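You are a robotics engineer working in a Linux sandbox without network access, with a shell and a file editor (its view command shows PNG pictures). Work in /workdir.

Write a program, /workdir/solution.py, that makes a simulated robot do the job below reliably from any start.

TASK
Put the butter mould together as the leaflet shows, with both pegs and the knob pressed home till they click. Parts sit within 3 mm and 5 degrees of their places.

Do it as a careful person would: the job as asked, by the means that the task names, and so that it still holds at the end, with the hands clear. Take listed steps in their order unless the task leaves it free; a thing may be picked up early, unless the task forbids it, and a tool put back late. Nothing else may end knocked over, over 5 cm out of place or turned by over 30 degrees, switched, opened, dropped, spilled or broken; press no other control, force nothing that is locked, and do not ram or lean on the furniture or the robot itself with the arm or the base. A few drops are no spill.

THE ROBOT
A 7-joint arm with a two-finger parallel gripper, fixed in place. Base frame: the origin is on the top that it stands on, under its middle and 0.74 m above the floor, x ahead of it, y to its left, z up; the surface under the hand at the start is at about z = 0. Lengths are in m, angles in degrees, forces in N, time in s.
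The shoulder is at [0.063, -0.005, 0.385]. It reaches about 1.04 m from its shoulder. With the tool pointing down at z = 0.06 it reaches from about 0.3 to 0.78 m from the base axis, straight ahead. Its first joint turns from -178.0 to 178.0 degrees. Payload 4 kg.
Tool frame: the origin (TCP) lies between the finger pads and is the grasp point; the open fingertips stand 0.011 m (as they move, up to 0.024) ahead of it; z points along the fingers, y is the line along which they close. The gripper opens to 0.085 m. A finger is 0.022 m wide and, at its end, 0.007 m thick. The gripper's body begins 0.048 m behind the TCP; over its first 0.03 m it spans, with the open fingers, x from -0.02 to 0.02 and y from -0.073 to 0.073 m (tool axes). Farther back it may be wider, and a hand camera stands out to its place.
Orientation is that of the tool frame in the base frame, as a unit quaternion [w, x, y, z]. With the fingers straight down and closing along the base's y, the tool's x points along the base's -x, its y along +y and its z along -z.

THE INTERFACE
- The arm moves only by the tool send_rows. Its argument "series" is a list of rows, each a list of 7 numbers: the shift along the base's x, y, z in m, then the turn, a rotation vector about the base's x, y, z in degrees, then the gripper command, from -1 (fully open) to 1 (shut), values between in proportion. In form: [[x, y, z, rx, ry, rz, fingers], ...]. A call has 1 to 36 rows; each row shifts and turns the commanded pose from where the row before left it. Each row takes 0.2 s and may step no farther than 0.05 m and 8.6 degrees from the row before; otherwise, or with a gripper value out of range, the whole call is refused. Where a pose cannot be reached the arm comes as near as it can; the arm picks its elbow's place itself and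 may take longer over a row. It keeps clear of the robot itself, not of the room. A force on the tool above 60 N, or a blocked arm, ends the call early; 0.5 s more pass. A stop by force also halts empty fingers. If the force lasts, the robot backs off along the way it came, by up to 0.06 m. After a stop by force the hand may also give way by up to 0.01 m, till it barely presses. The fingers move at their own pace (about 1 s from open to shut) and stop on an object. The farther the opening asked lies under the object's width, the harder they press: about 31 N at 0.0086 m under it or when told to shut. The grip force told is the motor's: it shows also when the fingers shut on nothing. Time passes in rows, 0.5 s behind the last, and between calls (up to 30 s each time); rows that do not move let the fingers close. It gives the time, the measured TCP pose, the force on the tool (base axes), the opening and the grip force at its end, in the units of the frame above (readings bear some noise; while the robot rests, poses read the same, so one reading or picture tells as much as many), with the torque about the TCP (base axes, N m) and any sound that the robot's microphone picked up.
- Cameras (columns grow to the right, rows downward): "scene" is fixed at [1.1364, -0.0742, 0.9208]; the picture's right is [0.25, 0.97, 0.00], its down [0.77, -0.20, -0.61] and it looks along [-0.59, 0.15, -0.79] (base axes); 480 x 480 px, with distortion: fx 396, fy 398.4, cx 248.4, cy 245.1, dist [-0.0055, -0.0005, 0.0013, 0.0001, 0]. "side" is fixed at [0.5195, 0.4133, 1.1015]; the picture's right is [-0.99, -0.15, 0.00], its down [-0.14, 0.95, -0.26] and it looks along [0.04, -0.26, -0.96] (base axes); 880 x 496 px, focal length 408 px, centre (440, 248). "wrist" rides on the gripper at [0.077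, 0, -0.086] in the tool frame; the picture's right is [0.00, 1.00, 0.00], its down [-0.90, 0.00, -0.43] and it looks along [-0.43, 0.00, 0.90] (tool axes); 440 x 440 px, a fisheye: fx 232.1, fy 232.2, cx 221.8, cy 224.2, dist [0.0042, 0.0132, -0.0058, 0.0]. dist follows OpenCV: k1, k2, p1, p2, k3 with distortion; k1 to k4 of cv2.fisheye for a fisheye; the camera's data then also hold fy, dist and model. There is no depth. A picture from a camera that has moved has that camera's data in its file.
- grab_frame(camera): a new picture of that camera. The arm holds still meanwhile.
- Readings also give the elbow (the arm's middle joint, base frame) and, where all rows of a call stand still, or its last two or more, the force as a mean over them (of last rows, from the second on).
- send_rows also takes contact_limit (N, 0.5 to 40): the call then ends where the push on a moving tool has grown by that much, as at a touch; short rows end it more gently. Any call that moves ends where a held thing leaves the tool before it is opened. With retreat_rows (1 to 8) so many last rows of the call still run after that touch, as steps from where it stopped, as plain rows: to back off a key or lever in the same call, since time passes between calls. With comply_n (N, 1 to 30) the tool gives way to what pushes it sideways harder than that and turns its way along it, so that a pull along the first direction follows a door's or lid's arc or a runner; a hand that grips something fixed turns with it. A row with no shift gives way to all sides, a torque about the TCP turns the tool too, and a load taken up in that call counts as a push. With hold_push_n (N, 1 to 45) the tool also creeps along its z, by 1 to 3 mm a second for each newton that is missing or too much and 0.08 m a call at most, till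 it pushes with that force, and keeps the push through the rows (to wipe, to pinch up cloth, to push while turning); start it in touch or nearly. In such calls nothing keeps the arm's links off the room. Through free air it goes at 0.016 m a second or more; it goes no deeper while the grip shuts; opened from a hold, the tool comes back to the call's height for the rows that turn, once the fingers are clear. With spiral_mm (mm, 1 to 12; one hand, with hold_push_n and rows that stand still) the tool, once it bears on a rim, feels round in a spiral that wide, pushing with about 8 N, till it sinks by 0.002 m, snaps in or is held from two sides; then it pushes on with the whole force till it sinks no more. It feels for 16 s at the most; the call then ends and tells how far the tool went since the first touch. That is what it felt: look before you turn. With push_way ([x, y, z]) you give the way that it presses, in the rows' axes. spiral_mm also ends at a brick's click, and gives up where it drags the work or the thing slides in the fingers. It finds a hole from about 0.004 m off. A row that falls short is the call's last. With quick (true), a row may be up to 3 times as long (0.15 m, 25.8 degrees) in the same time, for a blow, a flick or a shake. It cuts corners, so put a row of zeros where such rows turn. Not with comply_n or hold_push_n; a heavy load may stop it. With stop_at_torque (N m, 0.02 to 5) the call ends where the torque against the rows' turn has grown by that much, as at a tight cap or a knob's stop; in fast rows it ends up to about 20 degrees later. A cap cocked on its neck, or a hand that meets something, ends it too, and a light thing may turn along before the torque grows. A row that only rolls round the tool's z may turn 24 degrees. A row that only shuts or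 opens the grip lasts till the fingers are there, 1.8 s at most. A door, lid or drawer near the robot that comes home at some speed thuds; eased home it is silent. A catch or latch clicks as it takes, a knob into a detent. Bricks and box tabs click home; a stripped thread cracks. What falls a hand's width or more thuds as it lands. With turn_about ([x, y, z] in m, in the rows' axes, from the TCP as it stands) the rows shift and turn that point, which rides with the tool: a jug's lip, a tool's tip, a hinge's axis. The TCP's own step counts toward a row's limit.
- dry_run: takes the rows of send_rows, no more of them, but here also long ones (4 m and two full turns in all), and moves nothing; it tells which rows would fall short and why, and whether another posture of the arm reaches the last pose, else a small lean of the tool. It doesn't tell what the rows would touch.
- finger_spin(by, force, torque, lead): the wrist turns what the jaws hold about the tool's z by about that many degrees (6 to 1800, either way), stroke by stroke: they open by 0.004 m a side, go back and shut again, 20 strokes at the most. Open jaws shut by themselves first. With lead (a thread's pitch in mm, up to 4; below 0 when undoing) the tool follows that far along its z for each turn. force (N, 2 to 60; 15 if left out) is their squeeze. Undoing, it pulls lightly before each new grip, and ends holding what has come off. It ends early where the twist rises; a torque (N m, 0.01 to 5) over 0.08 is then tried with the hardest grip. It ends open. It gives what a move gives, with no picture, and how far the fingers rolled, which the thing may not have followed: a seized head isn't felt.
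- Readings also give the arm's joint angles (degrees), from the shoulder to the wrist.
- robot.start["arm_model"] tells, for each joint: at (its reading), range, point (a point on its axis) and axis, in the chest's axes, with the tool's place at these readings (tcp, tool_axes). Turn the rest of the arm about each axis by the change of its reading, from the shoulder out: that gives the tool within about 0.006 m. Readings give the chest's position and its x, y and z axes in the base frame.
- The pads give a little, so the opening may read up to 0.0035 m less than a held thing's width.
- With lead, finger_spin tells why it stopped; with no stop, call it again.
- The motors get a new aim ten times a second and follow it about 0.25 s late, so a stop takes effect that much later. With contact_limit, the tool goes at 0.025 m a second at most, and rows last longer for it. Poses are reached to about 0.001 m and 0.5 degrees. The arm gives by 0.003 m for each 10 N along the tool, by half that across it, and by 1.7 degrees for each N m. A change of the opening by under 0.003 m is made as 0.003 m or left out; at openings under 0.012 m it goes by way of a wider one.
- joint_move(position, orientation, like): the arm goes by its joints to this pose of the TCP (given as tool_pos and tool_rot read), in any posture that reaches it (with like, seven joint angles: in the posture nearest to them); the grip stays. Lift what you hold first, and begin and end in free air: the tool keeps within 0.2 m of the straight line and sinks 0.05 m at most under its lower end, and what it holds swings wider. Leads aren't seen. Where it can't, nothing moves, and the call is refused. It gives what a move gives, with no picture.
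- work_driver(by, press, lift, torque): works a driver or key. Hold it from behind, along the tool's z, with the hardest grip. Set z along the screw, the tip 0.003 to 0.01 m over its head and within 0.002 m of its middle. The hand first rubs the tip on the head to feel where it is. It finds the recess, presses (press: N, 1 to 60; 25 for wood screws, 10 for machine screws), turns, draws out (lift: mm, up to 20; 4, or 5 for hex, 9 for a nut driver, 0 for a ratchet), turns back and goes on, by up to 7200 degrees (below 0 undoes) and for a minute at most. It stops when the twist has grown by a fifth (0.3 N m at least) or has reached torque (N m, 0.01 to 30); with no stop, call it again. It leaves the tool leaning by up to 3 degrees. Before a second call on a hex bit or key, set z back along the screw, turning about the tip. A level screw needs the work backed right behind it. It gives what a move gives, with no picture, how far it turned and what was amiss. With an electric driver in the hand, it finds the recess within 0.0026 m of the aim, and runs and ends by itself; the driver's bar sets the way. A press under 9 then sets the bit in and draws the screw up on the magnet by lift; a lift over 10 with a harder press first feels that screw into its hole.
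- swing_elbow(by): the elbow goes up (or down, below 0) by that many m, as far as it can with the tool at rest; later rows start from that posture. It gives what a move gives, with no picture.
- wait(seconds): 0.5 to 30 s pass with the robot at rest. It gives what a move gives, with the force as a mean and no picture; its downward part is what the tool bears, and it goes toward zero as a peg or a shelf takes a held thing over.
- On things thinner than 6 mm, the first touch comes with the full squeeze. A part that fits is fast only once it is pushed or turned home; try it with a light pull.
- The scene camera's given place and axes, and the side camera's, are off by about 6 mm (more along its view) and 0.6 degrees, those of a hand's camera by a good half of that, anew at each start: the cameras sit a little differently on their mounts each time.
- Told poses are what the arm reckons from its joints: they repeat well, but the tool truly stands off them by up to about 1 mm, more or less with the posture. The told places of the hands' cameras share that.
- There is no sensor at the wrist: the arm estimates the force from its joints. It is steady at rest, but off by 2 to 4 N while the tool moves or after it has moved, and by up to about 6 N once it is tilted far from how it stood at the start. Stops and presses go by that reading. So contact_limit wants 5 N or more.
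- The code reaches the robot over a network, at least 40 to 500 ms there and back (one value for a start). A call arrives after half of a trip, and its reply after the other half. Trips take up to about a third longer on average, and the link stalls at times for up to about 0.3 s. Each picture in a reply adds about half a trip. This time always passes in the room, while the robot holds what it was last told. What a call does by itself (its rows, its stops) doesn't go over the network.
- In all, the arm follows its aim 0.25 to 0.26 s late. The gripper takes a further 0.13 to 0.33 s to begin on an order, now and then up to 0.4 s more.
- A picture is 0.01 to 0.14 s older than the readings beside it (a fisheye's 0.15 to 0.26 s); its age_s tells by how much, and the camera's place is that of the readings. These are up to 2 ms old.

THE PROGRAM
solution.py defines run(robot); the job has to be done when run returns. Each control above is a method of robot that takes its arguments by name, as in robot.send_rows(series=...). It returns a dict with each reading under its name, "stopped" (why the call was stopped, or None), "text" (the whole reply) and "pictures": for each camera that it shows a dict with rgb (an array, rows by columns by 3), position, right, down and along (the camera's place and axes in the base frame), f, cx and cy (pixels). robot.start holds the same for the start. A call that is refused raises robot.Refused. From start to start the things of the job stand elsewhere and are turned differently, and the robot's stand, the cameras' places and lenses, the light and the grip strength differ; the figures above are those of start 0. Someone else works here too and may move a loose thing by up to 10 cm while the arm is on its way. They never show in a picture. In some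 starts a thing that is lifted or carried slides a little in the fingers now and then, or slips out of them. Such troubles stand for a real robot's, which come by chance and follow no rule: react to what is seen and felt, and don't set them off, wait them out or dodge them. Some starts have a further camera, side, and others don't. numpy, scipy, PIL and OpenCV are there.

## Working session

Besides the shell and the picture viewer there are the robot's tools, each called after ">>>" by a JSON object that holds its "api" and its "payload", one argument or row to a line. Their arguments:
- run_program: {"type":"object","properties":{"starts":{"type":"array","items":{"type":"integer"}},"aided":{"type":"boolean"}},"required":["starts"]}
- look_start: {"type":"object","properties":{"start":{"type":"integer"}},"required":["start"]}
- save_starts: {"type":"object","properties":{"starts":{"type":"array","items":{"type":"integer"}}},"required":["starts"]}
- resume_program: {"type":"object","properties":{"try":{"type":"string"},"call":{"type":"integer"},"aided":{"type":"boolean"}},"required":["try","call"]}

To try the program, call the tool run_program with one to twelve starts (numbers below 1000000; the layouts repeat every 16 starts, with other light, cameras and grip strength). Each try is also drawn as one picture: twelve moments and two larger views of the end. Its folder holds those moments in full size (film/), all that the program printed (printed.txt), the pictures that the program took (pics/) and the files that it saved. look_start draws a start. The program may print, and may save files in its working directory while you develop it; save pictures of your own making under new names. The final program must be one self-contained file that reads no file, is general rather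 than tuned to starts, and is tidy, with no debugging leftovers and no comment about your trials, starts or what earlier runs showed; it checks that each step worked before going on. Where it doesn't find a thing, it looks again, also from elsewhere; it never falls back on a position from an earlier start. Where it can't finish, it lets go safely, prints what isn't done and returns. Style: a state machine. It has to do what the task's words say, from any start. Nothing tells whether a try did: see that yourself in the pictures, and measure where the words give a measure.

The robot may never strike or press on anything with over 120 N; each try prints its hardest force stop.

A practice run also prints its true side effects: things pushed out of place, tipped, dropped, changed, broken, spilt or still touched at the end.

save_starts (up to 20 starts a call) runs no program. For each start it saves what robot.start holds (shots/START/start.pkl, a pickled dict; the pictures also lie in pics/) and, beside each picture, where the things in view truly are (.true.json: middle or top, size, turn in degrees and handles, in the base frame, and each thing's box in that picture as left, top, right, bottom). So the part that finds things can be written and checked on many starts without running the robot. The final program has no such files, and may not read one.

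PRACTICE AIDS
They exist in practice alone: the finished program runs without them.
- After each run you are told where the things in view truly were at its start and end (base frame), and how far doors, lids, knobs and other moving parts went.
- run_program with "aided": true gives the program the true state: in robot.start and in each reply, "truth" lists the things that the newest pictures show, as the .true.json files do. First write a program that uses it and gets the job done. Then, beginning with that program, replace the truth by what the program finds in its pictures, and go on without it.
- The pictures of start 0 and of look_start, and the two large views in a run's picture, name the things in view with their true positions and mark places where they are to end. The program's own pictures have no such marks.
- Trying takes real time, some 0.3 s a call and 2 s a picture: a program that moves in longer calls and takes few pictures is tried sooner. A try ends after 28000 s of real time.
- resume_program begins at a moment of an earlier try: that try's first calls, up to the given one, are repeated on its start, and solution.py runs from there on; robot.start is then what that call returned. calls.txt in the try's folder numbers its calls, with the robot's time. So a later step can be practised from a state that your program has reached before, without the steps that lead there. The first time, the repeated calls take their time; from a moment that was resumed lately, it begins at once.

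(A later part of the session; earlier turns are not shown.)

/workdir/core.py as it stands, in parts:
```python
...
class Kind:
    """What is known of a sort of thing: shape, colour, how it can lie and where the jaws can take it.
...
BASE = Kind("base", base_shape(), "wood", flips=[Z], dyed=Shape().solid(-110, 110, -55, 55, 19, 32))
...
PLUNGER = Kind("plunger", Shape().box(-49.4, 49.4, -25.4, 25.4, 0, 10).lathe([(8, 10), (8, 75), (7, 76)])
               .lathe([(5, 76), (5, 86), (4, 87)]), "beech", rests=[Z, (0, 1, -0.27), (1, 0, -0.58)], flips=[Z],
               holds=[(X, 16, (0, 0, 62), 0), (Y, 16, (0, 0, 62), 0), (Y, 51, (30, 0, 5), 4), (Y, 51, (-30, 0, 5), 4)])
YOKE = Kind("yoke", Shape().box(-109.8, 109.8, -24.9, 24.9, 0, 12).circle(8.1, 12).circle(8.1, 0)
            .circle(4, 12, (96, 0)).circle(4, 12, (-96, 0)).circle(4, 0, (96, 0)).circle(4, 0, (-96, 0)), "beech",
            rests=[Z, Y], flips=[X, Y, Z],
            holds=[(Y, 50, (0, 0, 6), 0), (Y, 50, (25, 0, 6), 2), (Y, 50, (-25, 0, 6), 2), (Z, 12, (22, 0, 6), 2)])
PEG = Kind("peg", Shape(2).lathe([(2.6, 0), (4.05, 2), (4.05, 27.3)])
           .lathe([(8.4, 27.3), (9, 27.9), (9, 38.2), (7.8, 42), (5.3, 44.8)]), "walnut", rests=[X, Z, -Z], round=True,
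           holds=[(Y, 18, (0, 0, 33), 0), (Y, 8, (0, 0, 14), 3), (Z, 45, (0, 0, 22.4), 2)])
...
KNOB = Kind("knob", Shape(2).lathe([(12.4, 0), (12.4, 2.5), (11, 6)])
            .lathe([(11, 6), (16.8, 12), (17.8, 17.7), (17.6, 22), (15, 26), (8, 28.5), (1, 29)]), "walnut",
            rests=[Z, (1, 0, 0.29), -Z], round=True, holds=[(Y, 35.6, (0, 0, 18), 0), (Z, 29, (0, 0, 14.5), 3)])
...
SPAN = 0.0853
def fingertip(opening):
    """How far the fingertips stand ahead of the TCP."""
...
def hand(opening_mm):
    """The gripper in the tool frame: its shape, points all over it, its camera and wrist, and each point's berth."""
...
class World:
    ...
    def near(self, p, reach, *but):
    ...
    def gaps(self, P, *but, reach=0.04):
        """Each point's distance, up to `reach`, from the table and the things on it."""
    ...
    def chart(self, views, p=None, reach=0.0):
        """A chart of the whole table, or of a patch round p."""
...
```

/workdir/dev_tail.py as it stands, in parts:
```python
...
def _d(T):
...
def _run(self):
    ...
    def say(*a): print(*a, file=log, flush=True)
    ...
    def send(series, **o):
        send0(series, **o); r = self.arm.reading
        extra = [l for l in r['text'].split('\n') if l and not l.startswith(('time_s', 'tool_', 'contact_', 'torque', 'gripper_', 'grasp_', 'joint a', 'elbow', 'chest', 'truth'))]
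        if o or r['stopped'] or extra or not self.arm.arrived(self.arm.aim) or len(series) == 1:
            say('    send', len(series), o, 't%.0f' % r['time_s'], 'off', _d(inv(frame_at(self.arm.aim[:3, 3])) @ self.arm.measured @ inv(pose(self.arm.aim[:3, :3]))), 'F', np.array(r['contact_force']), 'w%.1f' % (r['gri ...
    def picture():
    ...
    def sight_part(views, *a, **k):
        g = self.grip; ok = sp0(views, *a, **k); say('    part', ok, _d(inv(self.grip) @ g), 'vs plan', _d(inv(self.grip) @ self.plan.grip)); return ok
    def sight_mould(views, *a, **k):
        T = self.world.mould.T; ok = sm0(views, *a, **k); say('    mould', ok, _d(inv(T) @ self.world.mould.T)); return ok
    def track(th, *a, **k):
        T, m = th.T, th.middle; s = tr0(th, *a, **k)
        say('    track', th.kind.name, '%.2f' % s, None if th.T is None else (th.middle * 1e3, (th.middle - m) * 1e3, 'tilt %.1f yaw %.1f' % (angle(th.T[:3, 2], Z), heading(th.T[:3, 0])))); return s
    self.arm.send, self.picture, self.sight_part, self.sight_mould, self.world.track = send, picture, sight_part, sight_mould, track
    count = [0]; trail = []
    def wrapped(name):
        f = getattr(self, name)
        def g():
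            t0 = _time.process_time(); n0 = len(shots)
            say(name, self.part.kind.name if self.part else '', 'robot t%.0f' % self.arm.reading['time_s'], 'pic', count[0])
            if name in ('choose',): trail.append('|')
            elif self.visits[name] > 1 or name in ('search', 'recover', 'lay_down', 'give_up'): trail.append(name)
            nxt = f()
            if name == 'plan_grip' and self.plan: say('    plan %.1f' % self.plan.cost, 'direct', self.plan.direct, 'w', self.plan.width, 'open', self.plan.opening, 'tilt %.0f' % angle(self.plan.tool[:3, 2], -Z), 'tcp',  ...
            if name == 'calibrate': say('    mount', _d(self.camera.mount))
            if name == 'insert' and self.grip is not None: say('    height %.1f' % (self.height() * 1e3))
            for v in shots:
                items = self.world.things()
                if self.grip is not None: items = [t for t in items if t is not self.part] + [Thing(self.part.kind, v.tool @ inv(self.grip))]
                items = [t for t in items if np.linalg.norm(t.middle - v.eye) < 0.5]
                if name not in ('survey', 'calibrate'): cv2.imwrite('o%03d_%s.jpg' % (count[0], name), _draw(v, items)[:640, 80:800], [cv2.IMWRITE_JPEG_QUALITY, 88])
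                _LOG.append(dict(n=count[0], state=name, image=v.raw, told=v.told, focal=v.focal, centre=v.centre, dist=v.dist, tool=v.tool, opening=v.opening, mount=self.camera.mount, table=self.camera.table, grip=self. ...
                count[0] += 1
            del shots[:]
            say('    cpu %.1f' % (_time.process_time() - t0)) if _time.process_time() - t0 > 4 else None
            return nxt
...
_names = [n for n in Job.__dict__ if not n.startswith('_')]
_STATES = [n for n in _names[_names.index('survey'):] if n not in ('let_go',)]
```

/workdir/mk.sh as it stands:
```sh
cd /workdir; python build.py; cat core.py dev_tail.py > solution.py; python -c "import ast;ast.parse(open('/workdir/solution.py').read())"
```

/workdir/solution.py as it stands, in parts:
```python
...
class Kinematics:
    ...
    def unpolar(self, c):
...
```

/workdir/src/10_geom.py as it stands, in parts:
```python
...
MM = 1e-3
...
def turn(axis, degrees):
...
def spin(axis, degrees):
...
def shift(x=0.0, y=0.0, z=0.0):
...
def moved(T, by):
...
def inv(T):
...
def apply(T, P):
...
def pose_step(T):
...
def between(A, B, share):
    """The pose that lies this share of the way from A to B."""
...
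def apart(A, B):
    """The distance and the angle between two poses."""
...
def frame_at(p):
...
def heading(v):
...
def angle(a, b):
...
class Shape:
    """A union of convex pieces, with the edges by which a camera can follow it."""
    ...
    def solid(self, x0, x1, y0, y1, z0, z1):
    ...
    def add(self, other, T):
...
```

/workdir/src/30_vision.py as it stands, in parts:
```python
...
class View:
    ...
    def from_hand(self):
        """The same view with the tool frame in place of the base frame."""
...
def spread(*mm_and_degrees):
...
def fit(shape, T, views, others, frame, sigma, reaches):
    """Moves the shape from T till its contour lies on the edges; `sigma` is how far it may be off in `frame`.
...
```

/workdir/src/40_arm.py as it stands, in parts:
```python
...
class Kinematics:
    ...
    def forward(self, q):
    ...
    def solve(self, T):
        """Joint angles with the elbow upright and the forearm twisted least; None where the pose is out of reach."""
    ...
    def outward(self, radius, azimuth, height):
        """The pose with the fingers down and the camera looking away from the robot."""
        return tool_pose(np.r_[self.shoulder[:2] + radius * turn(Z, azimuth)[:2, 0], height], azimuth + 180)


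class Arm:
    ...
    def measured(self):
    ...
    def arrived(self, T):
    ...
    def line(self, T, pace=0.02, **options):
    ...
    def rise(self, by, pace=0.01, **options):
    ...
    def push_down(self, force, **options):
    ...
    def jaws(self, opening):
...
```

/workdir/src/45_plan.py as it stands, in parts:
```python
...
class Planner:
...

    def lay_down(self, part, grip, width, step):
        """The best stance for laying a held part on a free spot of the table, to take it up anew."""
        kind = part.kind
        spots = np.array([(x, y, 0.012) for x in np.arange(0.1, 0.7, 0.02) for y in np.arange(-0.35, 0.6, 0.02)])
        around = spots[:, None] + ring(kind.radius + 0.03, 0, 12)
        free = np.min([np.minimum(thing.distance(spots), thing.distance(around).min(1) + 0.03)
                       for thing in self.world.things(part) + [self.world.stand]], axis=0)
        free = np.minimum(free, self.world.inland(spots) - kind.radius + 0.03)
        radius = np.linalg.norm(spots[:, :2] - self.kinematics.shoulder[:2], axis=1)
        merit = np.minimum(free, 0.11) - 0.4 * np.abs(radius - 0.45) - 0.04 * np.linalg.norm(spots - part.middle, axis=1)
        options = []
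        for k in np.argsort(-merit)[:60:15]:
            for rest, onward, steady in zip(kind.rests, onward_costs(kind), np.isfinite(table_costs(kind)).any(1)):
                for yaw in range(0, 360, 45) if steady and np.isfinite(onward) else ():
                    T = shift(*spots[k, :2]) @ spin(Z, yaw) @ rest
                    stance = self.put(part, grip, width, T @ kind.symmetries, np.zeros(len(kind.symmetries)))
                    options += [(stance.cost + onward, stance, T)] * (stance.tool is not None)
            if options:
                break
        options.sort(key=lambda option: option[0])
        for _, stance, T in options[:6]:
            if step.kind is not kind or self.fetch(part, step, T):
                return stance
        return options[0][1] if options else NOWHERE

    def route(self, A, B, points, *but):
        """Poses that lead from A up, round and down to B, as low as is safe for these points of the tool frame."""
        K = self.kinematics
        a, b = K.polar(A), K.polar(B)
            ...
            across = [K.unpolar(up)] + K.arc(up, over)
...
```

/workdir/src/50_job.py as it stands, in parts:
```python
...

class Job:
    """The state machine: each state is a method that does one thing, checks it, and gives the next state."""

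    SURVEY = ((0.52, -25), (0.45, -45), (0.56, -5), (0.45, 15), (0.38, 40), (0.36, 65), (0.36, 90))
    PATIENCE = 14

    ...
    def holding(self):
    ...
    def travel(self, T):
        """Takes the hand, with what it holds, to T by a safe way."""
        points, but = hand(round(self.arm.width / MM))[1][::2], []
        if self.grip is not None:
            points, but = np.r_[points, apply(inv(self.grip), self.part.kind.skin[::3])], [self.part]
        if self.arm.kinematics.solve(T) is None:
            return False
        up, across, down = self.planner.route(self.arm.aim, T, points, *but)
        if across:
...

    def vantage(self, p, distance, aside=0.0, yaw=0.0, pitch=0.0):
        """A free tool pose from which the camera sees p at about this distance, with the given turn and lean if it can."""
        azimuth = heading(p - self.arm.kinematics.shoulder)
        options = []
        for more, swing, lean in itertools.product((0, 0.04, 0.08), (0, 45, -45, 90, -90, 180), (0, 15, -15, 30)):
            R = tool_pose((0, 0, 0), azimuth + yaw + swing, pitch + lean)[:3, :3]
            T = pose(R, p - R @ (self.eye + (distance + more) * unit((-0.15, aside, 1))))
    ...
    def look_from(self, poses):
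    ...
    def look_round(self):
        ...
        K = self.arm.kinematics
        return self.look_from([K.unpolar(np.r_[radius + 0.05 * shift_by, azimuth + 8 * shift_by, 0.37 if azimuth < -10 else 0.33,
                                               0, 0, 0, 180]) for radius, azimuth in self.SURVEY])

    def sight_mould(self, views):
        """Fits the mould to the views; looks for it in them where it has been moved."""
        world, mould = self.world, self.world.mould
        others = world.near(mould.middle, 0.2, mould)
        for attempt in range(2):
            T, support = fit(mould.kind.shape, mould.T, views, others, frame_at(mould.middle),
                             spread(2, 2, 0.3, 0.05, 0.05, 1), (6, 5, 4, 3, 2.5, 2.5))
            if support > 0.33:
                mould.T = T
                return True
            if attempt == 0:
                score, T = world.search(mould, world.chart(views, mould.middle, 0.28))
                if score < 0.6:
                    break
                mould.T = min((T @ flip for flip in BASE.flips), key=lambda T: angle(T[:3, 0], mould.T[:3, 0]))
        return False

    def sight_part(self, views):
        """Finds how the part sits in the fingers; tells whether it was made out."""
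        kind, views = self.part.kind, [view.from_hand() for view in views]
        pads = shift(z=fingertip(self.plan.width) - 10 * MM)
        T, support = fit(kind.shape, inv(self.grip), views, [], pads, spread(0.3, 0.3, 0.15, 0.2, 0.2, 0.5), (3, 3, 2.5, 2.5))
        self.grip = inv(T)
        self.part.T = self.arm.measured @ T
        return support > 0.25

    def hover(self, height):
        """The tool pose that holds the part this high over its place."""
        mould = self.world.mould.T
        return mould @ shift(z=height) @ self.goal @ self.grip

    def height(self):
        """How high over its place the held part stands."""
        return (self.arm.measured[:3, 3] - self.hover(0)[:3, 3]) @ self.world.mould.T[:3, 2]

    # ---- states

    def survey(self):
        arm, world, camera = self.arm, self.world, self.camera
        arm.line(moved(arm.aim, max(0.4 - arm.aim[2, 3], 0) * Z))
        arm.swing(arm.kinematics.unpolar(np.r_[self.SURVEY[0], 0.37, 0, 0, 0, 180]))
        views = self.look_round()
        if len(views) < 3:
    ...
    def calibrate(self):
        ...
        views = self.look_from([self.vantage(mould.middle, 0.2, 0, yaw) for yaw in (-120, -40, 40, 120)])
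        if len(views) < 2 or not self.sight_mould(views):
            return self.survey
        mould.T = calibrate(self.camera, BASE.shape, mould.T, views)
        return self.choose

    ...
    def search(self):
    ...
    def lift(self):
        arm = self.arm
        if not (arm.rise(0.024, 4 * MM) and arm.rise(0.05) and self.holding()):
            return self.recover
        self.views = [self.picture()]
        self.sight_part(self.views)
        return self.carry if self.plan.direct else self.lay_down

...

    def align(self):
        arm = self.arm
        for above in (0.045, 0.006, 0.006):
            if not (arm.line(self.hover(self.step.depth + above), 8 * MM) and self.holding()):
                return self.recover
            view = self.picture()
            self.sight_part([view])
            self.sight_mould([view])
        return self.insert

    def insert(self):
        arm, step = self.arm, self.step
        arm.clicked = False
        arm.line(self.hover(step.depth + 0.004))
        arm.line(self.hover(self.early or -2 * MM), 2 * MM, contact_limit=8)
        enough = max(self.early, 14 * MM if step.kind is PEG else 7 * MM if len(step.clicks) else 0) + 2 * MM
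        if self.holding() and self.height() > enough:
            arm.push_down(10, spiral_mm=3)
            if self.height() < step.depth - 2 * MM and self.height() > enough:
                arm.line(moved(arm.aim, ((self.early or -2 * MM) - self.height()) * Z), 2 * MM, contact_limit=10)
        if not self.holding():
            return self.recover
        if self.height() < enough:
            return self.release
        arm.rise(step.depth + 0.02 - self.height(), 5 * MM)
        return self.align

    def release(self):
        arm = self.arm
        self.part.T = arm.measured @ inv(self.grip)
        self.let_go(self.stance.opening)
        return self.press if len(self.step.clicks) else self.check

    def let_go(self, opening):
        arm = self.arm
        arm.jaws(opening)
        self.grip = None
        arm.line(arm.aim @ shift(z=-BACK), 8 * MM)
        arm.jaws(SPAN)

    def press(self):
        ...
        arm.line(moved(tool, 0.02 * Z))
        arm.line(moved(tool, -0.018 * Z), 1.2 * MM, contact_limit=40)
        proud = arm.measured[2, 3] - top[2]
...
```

```bash
cd /workdir; python - <<'E'
p='/workdir/src/40_arm.py'; s=open(p).read()
s=s.replace("the fingers down and the camera looking away from the robot","the fingers down and the last joint at mid-range")
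open(p,'w').write(s)
p='/workdir/src/45_plan.py'; s=open(p).read()
a=s.index('    def route(self')
s=s[:a]+'''    def route(self, A, joints, B, points, *but):
        """The lowest safe way from A to B for these points of the tool frame: up, across and down.

        Gives the poses over A and B and the postures that lead from one to the other; none for a short, straight way.
        """
        K = self.kinematics
        distance, degrees = apart(A, B)
        upright = K.solve(A)
        drift = np.zeros(7) if upright is None else joints - upright
        straight = distance < 0.16 and degrees < 25 and np.abs(drift[:4]).max() < 25
        for height in np.arange(max(A[2, 3], B[2, 3]), 0.5, 0.02):
            up, over = (moved(T, (height - T[2, 3]) * Z) for T in (A, B))
            if K.solve(over) is None:
                break
            first, last = joints if K.solve(up) is None else K.solve(up) + drift, K.solve(over)
            share = np.linspace(0, 1, 25)
            across = [between(up, over, t) if straight else K.forward(first + t * (last - first)) for t in share]
            legs = 0 if straight else int(abs(last[0] - first[0]) / 65) + 1
            found = up, [first + (last - first) * (k + 1) / legs for k in range(legs)], over
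            if self.world.gaps(np.array([apply(T, points) for T in across]), *but).min() > (0.015 if straight else 0.035):
                break
        return found
'''
open(p,'w').write(s)

p='/workdir/src/50_job.py'; s=open(p).read()
a=s.index('        up, across, down = self.planner.route'); b=s.index('    def vantage')
s=s[:a]+'''        up, postures, over = self.planner.route(arm.aim, arm.joints, T, points, *but)
        there = apart(arm.aim, up)[0] < 2 * MM or arm.line(up, 0.025)
        for q in postures:
            there = there and arm.swing(over if q is postures[-1] else arm.kinematics.forward(q), q)
        if there and not postures and apart(over, T)[0] > 2 * MM:
            there = arm.line(over, 0.025)
        return there and arm.line(T, 0.025)

'''+s[b:]
s=s.replace('''        points, but = hand(round(self.arm.width / MM))[1][::2], []''','''        arm = self.arm
        points, but = hand(round(arm.width / MM))[1][::2], []''')
s=s.replace("if self.arm.kinematics.solve(T) is None:","if arm.kinematics.solve(T) is None:")
s=s.replace("azimuth + yaw + swing, pitch + lean)","azimuth + 180 + yaw + swing, lean)").replace(", yaw=0.0, pitch=0.0):",", yaw=0.0):").replace("with the given turn and lean if it can","turned by `yaw` if it can be").replace("(0, 45, -45, 90, -90, 180)","(0, 45, -45, 90, -90)")
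s=s.replace('''        return self.look_from([K.unpolar(np.r_[radius + 0.05 * shift_by, azimuth + 8 * shift_by, 0.37 if azimuth < -10 else 0.33,
                                               0, 0, 0, 180]) for radius, azimuth in self.SURVEY])''','''        return self.look_from([K.outward(radius + 0.05 * shift_by, azimuth + 8 * shift_by, height)
                               for radius, azimuth, height in self.SURVEY])''')
s=s.replace("SURVEY = ((0.52, -25), (0.45, -45), (0.56, -5), (0.45, 15), (0.38, 40), (0.36, 65), (0.36, 90))","""SURVEY = ((0.45, -45, 0.38), (0.52, -25, 0.38), (0.56, -5, 0.35), (0.45, 15, 0.33), (0.38, 40, 0.33), (0.36, 65, 0.33),
              (0.36, 90, 0.33))""")
s=s.replace('''        arm.swing(arm.kinematics.unpolar(np.r_[self.SURVEY[0], 0.37, 0, 0, 0, 180]))
''','')
s=s.replace('''        if len(views) < 2 or not self.sight_mould(views):
            return self.survey
        mould.T = calibrate(self.camera, BASE.shape, mould.T, views)
        return self.choose''','''        mount = self.camera.mount
        for _ in range(2):
            T = calibrate(self.camera, BASE.shape, mould.T, views)
            if len(views) > 2 and fit(BASE.shape, T, views, [], T, spread(1, 1, 0.1, 0.1, 0.1, 0.5), (3, 3))[1] > 0.5:
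                mould.T = T
                return self.choose
            self.camera.mount = mount
            self.sight_mould(views[-1:])
        return self.survey''')

a=s.index('    def sight_mould'); b=s.index('    def hover')
s=s[:a]+'''    def sight_mould(self, views):
        """Fits the mould to the views, and looks for it in them where it has been moved; tells whether it is seen."""
        world, mould = self.world, self.world.mould
        shape, others = mould.kind.shape, world.near(mould.middle, 0.2, mould)
        level = shift(*mould.T[:2, 3]) @ spin(Z, heading(mould.T[:3, 0]))
        T, support = fit(shape, level, views, others, level, spread(0.3, 0.3, 0.15, 0.02, 0.02, 0.15), (3, 3, 2.5, 2.5))
        U, better = fit(shape, level, views, others, level, spread(3, 3, 0.15, 0.02, 0.02, 1.5), (9, 7, 5, 4, 3, 2.5, 2.5))
        if max(support, better) < 0.33:
            score, found = world.search(mould, world.chart(views, mould.middle, 0.28))
            if score > 0.6:
                level = min((found @ flip for flip in BASE.flips), key=lambda F: angle(F[:3, 0], T[:3, 0]))
                U, better = fit(shape, level, views, others, level, spread(3, 3, 0.15, 0.02, 0.02, 1.5), (6, 4, 3, 2.5, 2.5))
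        if better > support + 0.04:
            T, support = U, better
        self.support = support, better
        if support > 0.33:
            mould.T = T
        return support > 0.33

    def sight_part(self, view):
        """Finds how the part sits in the fingers, from this view and those since it last slid; tells whether it slid."""
        shape, view = self.part.kind.shape, view.from_hand()
        pads = shift(z=fingertip(self.plan.width) - 10 * MM)
        steady, loose = spread(0.25, 0.15, 0.15, 0.15, 0.2, 0.3), spread(3, 0.15, 3, 0.3, 5, 0.5)
        _, support = fit(shape, inv(self.grip), [view], [], pads, steady, (3, 3, 2.5, 2.5))
        starts = [pads @ shift(x * MM, 0, z * MM) @ spin(Y, degrees) @ inv(pads) @ inv(self.grip)
                  for x, z, degrees in SLIDES]
        U, better = max((fit(shape, T, [view], [], pads, loose, (6, 5, 4, 3, 2.5, 2.5)) for T in starts), key=lambda found: found[1])
        self.support = support, better, (pose_step(inv(pads) @ U @ self.grip @ pads) * np.r_[[1e3] * 3, [57.3] * 3])
        slid = better > support + 0.12
        if slid:
            self.seat, self.views = U, []
        self.views = self.views[-3:] + [view]
        self.grip = inv(fit(shape, self.seat, self.views, [], pads, steady / len(self.views) ** 0.5, (3, 3, 2.5, 2.5))[0])
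        self.part.T = self.arm.measured @ inv(self.grip)
        return slid

'''+s[b:]
s=s.replace('''class Job:''','''SLIDES = ((0, 0, 0), (0, 0, 5), (0, 0, -5), (5, 0, 0), (-5, 0, 0), (0, 0, 8), (0, 0, -8))
HOPS = [(0, 0)] + [r * turn(Z, degrees)[:2, 0] for r, n in ((1.6 * MM, 6), (3.1 * MM, 10)) for degrees in np.arange(n) * 360 / n]


class Job:''').replace("(0, 0, 8), (0, 0, -8))","(0, 0, 10))").replace("SLIDES = ((0, 0, 0), (0, 0, 5), (0, 0, -5), (5, 0, 0), (-5, 0, 0), (0, 0, 10))","SLIDES = ((0, 0, 0), (0, 5, 0), (0, -5, 0), (5, 0, 0), (-5, 0, 0), (0, 0, 8), (0, 0, -8))")
s=s.replace('''        self.views = [self.picture()]
        self.sight_part(self.views)
''','''        self.views, self.seat = [], inv(self.grip)
        self.sight_part(self.picture())
''')
a=s.index('    def align(self'); b=s.index('    def release(self')
s=s[:a]+'''    def align(self):
        arm = self.arm
        for above in (0.045, 0.016, 0.007):
            if not (arm.line(self.hover(self.step.depth + above), 8 * MM) and self.holding()):
                return self.recover
            view = self.picture()
            self.sight_part(view)
            self.sight_mould([view])
        return self.insert

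    def lower(self, aside=(0, 0)):
        """Lets the part down toward its place, this far to one side of it, till it is there or meets something."""
        arm, height = self.arm, self.height()
        arm.line(moved(self.hover(height), np.r_[aside, 0]))
        arm.line(moved(self.hover(self.early or -3 * MM), np.r_[aside, 0]), 1.6 * MM, contact_limit=8)
        self.say("    lowered", np.array(aside) * 1e3, "%.1f" % (self.height() * 1e3))
        return self.height()

    def insert(self):
        arm, step = self.arm, self.step
        arm.clicked = False
        arm.line(self.hover(step.depth + 0.004))
        enough = max(self.early, {PEG: 12 * MM, KNOB: 6 * MM}.get(step.kind, 0)) + 2.5 * MM
        height = self.lower()
        if step.kind.round:
            for aside in HOPS[1:]:
                if height < enough or not self.holding():
                    break
                arm.rise(2.5 * MM)
                height = self.lower(aside)
        elif height > enough and self.holding():
            arm.push_down(10, spiral_mm=3)
            height = self.height()
            if enough < height < step.depth - 3 * MM:
                height = self.lower()
        if not self.holding():
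            return self.recover
        if height < enough:
            return self.trim if step.kind in (PLUNGER, YOKE) else self.release
        arm.rise(step.depth + 0.02 - self.height(), 5 * MM)
        return self.align

    def trim(self):
        """Centres a part that has play in its place."""
        height = self.height()
        for _ in range(2):
            self.arm.line(self.hover(height + 1 * MM), 1 * MM)
        return self.release

'''+s[b:]
a=s.index('        arm.line(moved(tool, -0.018'); b=s.index('    def lay_down(self')
s=s[:a]+'''        arm.line(moved(tool, -0.03 * Z), 1.5 * MM, contact_limit=30)
        print("press %.1f" % ((arm.measured[2, 3] - top[2]) * 1e3), arm.clicked, end=" ")
        if not arm.clicked:
            arm.push_down(45)
            arm.push_down(45)
            print("%.1f" % ((arm.measured[2, 3] - top[2]) * 1e3), arm.clicked, end=" ")
        arm.line(moved(tool, 0.05 * Z), 8 * MM)
        arm.jaws(SPAN)
        return self.check

    def check(self):
        world, step, part = self.world, self.step, self.part
        view = self.picture()
        part.T = world.mould.T @ step.T
        self.sight_mould([view])
        T, support = fit(step.kind.shape, world.mould.T @ step.T, [view], [world.mould], frame_at(part.middle),
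                         spread(1.5, 1.5, 1.5, 1, 1, 1), (6, 5, 4, 3, 2.5, 2.5))
        self.say("    check %.2f" % support, _d(inv(world.mould.T @ step.T) @ T))
        self.placed.append(step)
        world.loose.remove(part)
        shape = copy.deepcopy(world.mould.kind.shape).add(step.kind.shape, step.T)
        world.mould.kind = Kind("mould", shape, "wood", flips=[Z], dyed=Shape().solid(-110, 110, -55, 55, 19, 32))
        return self.choose

'''+s[b:]
open(p,'w').write(s)

p='/workdir/dev_tail.py'; s=open(p).read()
s=s.replace("'chest', 'truth'))]","'chest', 'truth', 'mean force', 'joints allow', 'stopped in row'))]")
s=s.replace("if o or r['stopped'] or extra or not self.arm.arrived(self.arm.aim) or len(series) == 1:","if o or r['stopped'] or extra or not self.arm.arrived(self.arm.aim) or (len(series) == 1 and self.arm.grip == 1):")
s=s.replace("'STOP ' + str(r['stopped'])","'STOP ' + str(r['stopped'])[:90]")
s=s.replace("say('    part', ok, _d(inv(self.grip) @ g), 'vs plan', _d(inv(self.grip) @ self.plan.grip))","say('    part', 'SLID' if ok else '', 'vs plan', _d(inv(self.grip) @ self.plan.grip), 'sup %.2f loose %.2f' % self.support[:2], self.support[2].round(1))")
s=s.replace("say('    mould', ok, _d(inv(T) @ self.world.mould.T))","say('    mould', ok, _d(inv(T) @ self.world.mould.T)[[0, 1, 2, 5]], 'sup %.2f %.2f' % self.support)")
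s=s.replace("    count = [0]","""    sw0 = self.arm.swing
    def swing(T, q):
        ok = sw0(T, q)
        if not ok or np.abs(self.arm.joints - q).max() > 15: say('    swing', ok, q.round(0), self.arm.joints, self.arm.reading['stopped'])
        return ok
    self.arm.swing = swing
    count = [0]""")
s=s.replace("if n not in ('let_go',)","if n not in ('let_go', 'lower')")
s=s.replace("            if name == 'insert' and self.grip is not None: say('    height %.1f' % (self.height() * 1e3))","            if name in ('insert', 'trim') and self.grip is not None: say('    at', _d(inv(self.world.mould.T @ self.goal) @ self.arm.measured @ inv(self.grip)), self.arm.joints)")
open(p,'w').write(s)
E
cat > lg.sh <<'E'
sed -e 's/array//g; s/  */ /g; s/\[ /[/g; s/ \]/]/g' runs/$1/log.txt | grep -v -E "^(plan_grip|lift|release|check|approach|grasp|carry|trim|choose)" | sed -n "${2:-1},${3:-9999}p" | cut -c1-${4:-260}
E
sh mk.sh
```

```text
(no output)
```

>>> {"api": "run_program", "payload": {
  "starts": [11],
  "aided": true
}}

```text
start 11: the program ran to its end; ended at 1834 s after 1347 calls; force stops 0; side effects: bm peg1 is still touched; picture: runs/014_start11/film.png
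truly, at the start (base frame, m): butter mould base middle [0.482, 0.149, 0.045], turned 140.0 degrees; long side middle [0.676, -0.094, 0.04], turned 140.0 degrees; short end middle [0.745, -0.012, 0.037], turned 140.0 degrees; long side middle [0.71, -0.053, 0.04], turned 140.0 degrees; short end middle [0.78, 0.03, 0.037], turned 140.0 degrees; carved block middle [0.349, 0.319, 0.018], turned 134.0 degrees; plunger middle [0.182, 0.483, 0.044], turned -134.0 degrees; yoke middle [0.243, 0.303, 0.022], turned 134.0 degrees; stop collar middle [0.348, 0.405, 0.014], turned 32.0 degrees; yoke peg middle [0.429, 0.358, 0.031], turned 134.0 degrees; yoke peg middle [0.51, 0.421, 0.009], turned 22.0 degrees; plunger knob middle [0.333, 0.468, 0.023], turned -125.0 degrees; leaflet middle [0.389, -0.256, 0.133], turned 139.0 degrees; slotted board middle [0.728, -0.032, 0.009], turned 140.0 degrees
truly, at the end (base frame, m): butter mould base middle [0.482, 0.149, 0.045], turned 140.0 degrees; long side middle [0.503, 0.173, 0.058], turned 140.0 degrees; short end middle [0.525, 0.112, 0.061], turned -130.0 degrees; long side middle [0.462, 0.124, 0.058], turned 140.0 degrees; short end middle [0.44, 0.185, 0.061], turned 49.0 degrees; carved block middle [0.482, 0.149, 0.036], turned -41.0 degrees; plunger middle [0.484, 0.149, 0.09], turned 140.0 degrees; yoke middle [0.484, 0.148, 0.096], turned -44.0 degrees; stop collar middle [0.348, 0.405, 0.014], turned 32.0 degrees; yoke peg middle [0.559, 0.079, 0.111], turned 153.0 degrees; yoke peg middle [0.411, 0.217, 0.148], turned 16.0 degrees; plunger knob middle [0.333, 0.468, 0.023], turned -125.0 degrees; butter board middle [0.306, 0.364, 0.013], turned 134.0 degrees; slotted board middle [0.728, -0.031, 0.009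], turned 140.0 degrees
press -0.7 False -1.1 False Not done: peg, collar, knob
| | | | lay_down locate plan_grip approach grasp lift carry | | | | align insert align insert align insert | align insert align insert align insert align insert align insert align insert align insert align insert align insert align insert align insert align insert align insert give_up t1834
```

```bash
cd /workdir; sh lg.sh 014_start11 > v/l.txt; grep -n "^locate" v/l.txt; grep -E "^ (at|check|swing)" v/l.txt | head -24; awk '/^locate plunger/{f=1} f' v/l.txt | head -75
```

```text
6:locate carved block robot t82 pic 10
28:locate long side robot t142 pic 18
49:locate long side robot t190 pic 26
70:locate short end robot t236 pic 34
79:locate short end robot t277 pic 38
99:locate short end robot t334 pic 46
119:locate plunger robot t396 pic 54
140:locate yoke robot t449 pic 62
161:locate peg robot t512 pic 70
327:locate peg robot t815 pic 87
 swing False [90. 12. 0. 108. 0. 60. -0.] [62.5 12.2 -2.7 107.7 0.6 60.2 -0.6] None
 at [0.1 -0.02 -0.06 0.1 0.07 -0.08] [20.7 49.6 1.3 107.3 -0.6 22.5 -59.9]
 check 0.55 [-1.06 -0.42 0.04 0.05 -0.84 -0.28]
 at [-0.08 -0.09 -0.27 -0.18 0.1 -0.2] [22.2 47.6 1.3 101. -1.6 31.4 -60.8]
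 check 0.59 [-1.02 -0.06 0.72 -0.04 0.38 -0.29]
 at [-0.03 -0.29 -0.22 -0.06 0.17 -0.25] [18.6 43.9 1.6 112.6 -1.9 23.1 -56.4]
 check 0.65 [-0.72 -0.71 0.31 -0.54 0.09 -0.36]
 at [-0.21 0.54 -0.52 0.16 -0. 0.03] [13.5 47.9 -0.6 99.5 1.8 33.2 34.]
 check 0.69 [-0.24 0.23 0.79 -0.02 0.15 -0.23]
 at [-0.16 -0.12 0.7 0.15 -0.14 0.17] [27.9 46.5 -0.1 103.7 4.8 36.9 17.6]
 check 0.71 [0.06 -0.01 0.21 0.01 -0.33 -0.09]
 at [0.24 0.45 0.41 0.07 0.12 0.08] [18.9 41.2 -0.1 106.7 -0.6 31.6 31.5]
 at [-0.08 -0.09 0.41 0.07 0.12 0.08] [18.9 41.2 -0.1 106.9 -0.6 31.5 31.4]
 check 0.64 [0.2 0.56 0.04 0.65 -0.19 -0.54]
 at [0.7 0.63 1.4 0.24 -0.15 -0.15] [18.8 43. -0.6 106.1 0.8 31. 119.6]
 at [-0.14 -0.23 1.79 0.05 0.02 -0.26] [18.9 42.9 -0.6 106.1 0.9 31.3 119.5]
 check 0.73 [-0.01 0.38 0.28 0.04 -0.23 0.01]
 at [0.64 2.94 47.35 0.2 0.18 -0.05] [21. 46.3 10.2 84.7 1.4 56.1 -129.8]
 at [1.48 3.1 47.55 0.12 0.01 0.32] [23.7 47.7 13.8 83.2 -0.2 57.8 -128.7]
 at [0.79 3.57 46.81 -0.24 0.37 0.14] [22.1 45.8 14.3 86.8 -5. 53.2 -123.7]
 at [0.3 -0.03 13.62 0.19 -0.21 -0.12] [18.7 46.3 11.9 93.3 -10.1 42.3 -118.3]
 check 0.14 [-0.56 -1.32 0.29 0.05 -0.01 0.]
 at [-2.2 -1.55 47.14 0.26 -0.24 0.01] [52.6 55.6 -1.8 81.1 28.5 81.2 26.3]
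 at [-2.17 -2.59 46.89 -0.29 -0.1 0.13] [52.8 55.9 -2.2 81.1 29.3 81.6 25.6]
locate plunger robot t396 pic 54
 track plunger 1.65 (([182.53, 482.58, 43.5]), ([-2.2 , -0.75, -1.06]), 'tilt 0.0 yaw 45.9')
 track yoke 1.75 (([242.47, 302.3 , 22.]), ([0.07, -0.28, -0.]), 'tilt 0.0 yaw 134.0')
 plan 1.7 direct True w 0.016 open 0.026000000000000002 tilt 0 tcp [0. 0. 79.45]
 send 17 {'contact_limit': 8} t416 off [0.34 0.05 0.25 -0.11 0.04 0.03] F [-1. -1. -0.4] w26.1 gf 0.0 
 send 1 {} t418 off [0.17 -0.07 0.02 0.46 0.06 -0.09] F [-1.3 -0.9 -1.1] w15.9 gf 37.3 
 part vs plan [-0.23 0.06 -0.05 -0.14 -0.17 -0.05] sup 0.65 loose 0.72 [0.7 0.1 -0.3 -0.2 -1.2 -0.]
align plunger robot t428 pic 58
 part SLID vs plan [1.49 0.04 -0.56 -0.02 -0.53 0.11] sup 0.32 loose 0.54 [1.6 -0. -0.5 0.1 -0.4 0.1]
 mould True [-0.06 0.57 -0.24 0.15] sup 0.70 0.71
 part vs plan [1.44 0.03 -0.56 -0.01 -0.49 0.11] sup 0.50 loose 0.51 [-0.3 -0. 0.2 0. 0.3 0.]
 mould True [0.19 -0.15 0.06 0.01] sup 0.70 0.70
 part vs plan [1.49 0.03 -0.55 0. -0.49 0.12] sup 0.45 loose 0.50 [-0.3 -0.1 0.8 0.2 0.4 0.1]
 mould True [-0.12 0.06 -0.14 -0.03] sup 0.68 0.68
insert plunger robot t432 pic 61
 send 32 {'contact_limit': 8} t441 off [0.54 0.01 0.41 0.13 0.05 0.08] F [-0.6 -0.4 3.4] w15.9 gf 37.1 
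 lowered [0. 0.] 0.4
 at [0.24 0.45 0.41 0.07 0.12 0.08] [18.9 41.2 -0.1 106.7 -0.6 31.6 31.5]
 at [-0.08 -0.09 0.41 0.07 0.12 0.08] [18.9 41.2 -0.1 106.9 -0.6 31.5 31.4]
 mould True [0.08 0.1 0.08 0.04] sup 0.70 0.70
 check 0.64 [0.2 0.56 0.04 0.65 -0.19 -0.54]
locate yoke robot t449 pic 62
 track yoke 1.60 (([242.86, 302.34, 22.01]), ([0.4 , 0.04, 0.01]), 'tilt 0.0 yaw 134.1')
 track collar 0.00 None
 plan 4.0 direct True w 0.05 open 0.060000000000000005 tilt 0 tcp [-0. 0. 23.15]
 send 16 {'contact_limit': 8} t471 off [0.57 0.2 0.13 0.09 0.21 0.24] F [0.3 -0.9 -0.6] w60.0 gf 0.1 
 send 1 {} t472 off [0.08 0.2 0.07 0.04 0.1 0.17] F [-1.4 -0.2 -0.1] w50.1 gf 36.9 
 part vs plan [-0.22 -0.31 -0.17 0.04 0.12 0.04] sup 0.61 loose 0.64 [-0.4 -0.3 -0.7 0.3 0. 0.]
align yoke robot t491 pic 66
 part vs plan [0.03 -0.03 0.02 0. -0.01 0.04] sup 0.43 loose 0.55 [0.3 0.6 -0.7 -0.3 -0.2 0.1]
 mould True [-0.02 -0.12 -0.05 0.03] sup 0.69 0.70
 part SLID vs plan [-0.07 0.69 -1.31 -0.35 -0.05 0.07] sup 0.37 loose 0.60 [-0.1 0.7 -1.3 -0.3 -0. 0.1]
 mould True [-0.03 -0.02 -0.01 -0.03] sup 0.67 0.65
 part vs plan [-0.07 0.65 -1.21 -0.34 -0.11 0.1] sup 0.66 loose 0.70 [-0.1 -0.1 0.5 0. -0.1 0.1]
 mould True [-0.21 0.09 -0.05 0.02] sup 0.67 0.68
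insert yoke robot t496 pic 69
 send 31 {'contact_limit': 8} t505 off [0.83 -0. 1.39 0.08 -0.27 -0.15] F [-1.9 -0.3 1.2] w50.1 gf 36.8 
 lowered [0. 0.] 1.4
 at [0.7 0.63 1.4 0.24 -0.15 -0.15] [18.8 43. -0.6 106.1 0.8 31. 119.6]
 at [-0.14 -0.23 1.79 0.05 0.02 -0.26] [18.9 42.9 -0.6 106.1 0.9 31.3 119.5]
 mould True [0.2 -0.01 0.06 -0.01] sup 0.61 0.61
 check 0.73 [-0.01 0.38 0.28 0.04 -0.23 0.01]
locate peg robot t512 pic 70
 track peg 1.49 (([428.81, 358.33, 30.4]), ([-0.93, -0.13, -0.]), 'tilt 0.0 yaw -111.6')
 plan 1.8 direct True w 0.018000000000000002 open 0.028000000000000004 tilt 0 tcp [-0. 0. 50.4]
 cpu 5.0
 send 17 {'contact_limit': 8} t543 off [-0. 0.52 0.3 0. 0. 0.24] F [-1. 1. -1.4] w27.6 gf 0.0 
 send 1 {} t544 off [-0. 0.26 0.15 0. 0. 0.12] F [-1. 1. -1.3] w17.7 gf 37.0 
 part vs plan [0.2 -0.02 0.05 0.01 0.01 -0.] sup 0.47 loose 0.50 [0.4 -0. 0.2 0. -0.1 -0.]
align peg robot t554 pic 74
 part vs plan [0.21 0.01 0.05 -0.01 0.01 -0.] sup 0.63 loose 0.66 [0.8 0. -0.7 -0. -0.7 -0.]
 mould True [-0.09 0.29 0.16 -0.24] sup 0.61 0.61
 part SLID vs plan [3.9 0.01 -2.01 -0.04 -6.88 -0.01] sup 0.43 loose 0.59 [2. 0. -2.2 -0. -6.9 -0.]
 mould True [0.07 -0.3 0.11 0.18] sup 0.60 0.60
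 part SLID vs plan [6.51 -0.04 -4.13 -0.07 -10.94 -0.03] sup 0.39 loose 0.55 [1.4 -0. -2.4 -0. -4.1 -0.]
 mould True [-0.05 -0.31 -0.07 -0.02] sup 0.72 0.71
insert peg robot t558 pic 77
 send 16 {'contact_limit': 8} t562 off [0.48 -0. 23.67 0.07 0.41 -0.01] F [-0.6 0.3 0.2] w17.7 gf 36.5 STOP stopped in row 4: the force on the tool changed by as much as was asked; the commanded pos 
 lowered [0. 0.] 31.7
 send 18 {'contact_limit': 8} t566 off [-0.22 0.2 23.37 0.11 -0.1 -0.06] F [-1. -1.3 -0.3] w17.7 gf 37.0 STOP stopped in row 6: the force on the tool changed by as much as was asked; the commanded pos 
 lowered [1.6 0.] 31.4
 send 18 {'contact_limit': 8} t570 off [0.08 0.01 23.27 0.02 -0.16 -0.05] F [0.1 -1.3 1.5] w17.7 gf 36.7 STOP stopped in row 7: the force on the tool changed by as much as was asked; the commanded pos 
 lowered [0.8 1.39] 31.3
 send 17 {'contact_limit': 8} t573 off [0.28 -0.19 23.37 0.02 -0.16 -0.05] F [-0.7 -1.1 -0.2] w17.7 gf 37.2 STOP stopped in row 6: the force on the tool changed by as much as was asked; the commanded pos 
 lowered [-0.8 1.39] 31.4
 send 17 {'contact_limit': 8} t577 off [-0.12 0.4 23.77 -0.03 0.36 0.06] F [0.1 -2.3 -0.2] w17.7 gf 36.1 STOP stopped in row 6: the force on the tool changed by as much as was asked; the commanded pos 
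 lowered [-1.6 0.] 31.8
 send 18 {'contact_limit': 8} t580 off [0.58 -0.12 23.77 0.02 -0.16 -0.05] F [-0.9 -1.8 -0.9] w17.7 gf 36.8 STOP stopped in row 6: the force on the tool changed by as much as was asked; the commanded pos 
 lowered [-0.8 -1.39] 31.8
 send 18 {'contact_limit': 8} t584 off [-0.22 0.28 23.57 0.02 -0.16 -0.05] F [-1.2 -0.9 -0.9] w17.7 gf 36.9 STOP stopped in row 6: the force on the tool changed by as much as was asked; the commanded pos 
 lowered [0.8 -1.39] 31.6
 send 18 {'contact_limit': 8} t588 off [-0.72 -0.1 23.57 0.04 0.25 0.01] F [-1.1 -2.4 0.3] w17.7 gf 37.3 STOP stopped in row 6: the force on the tool changed by as much as was asked; the commanded pos 
 lowered [3.1 0.] 31.6
 send 18 {'contact_limit': 8} t591 off [0.37 0.37 23.17 -0.4 -0.14 0.02] F [-0.5 -1.6 -0.5] w17.7 gf 36.6 STOP stopped in row 6: the force on the tool changed by as much as was asked; the commanded pos 
 lowered [2.51 1.82] 31.2
```

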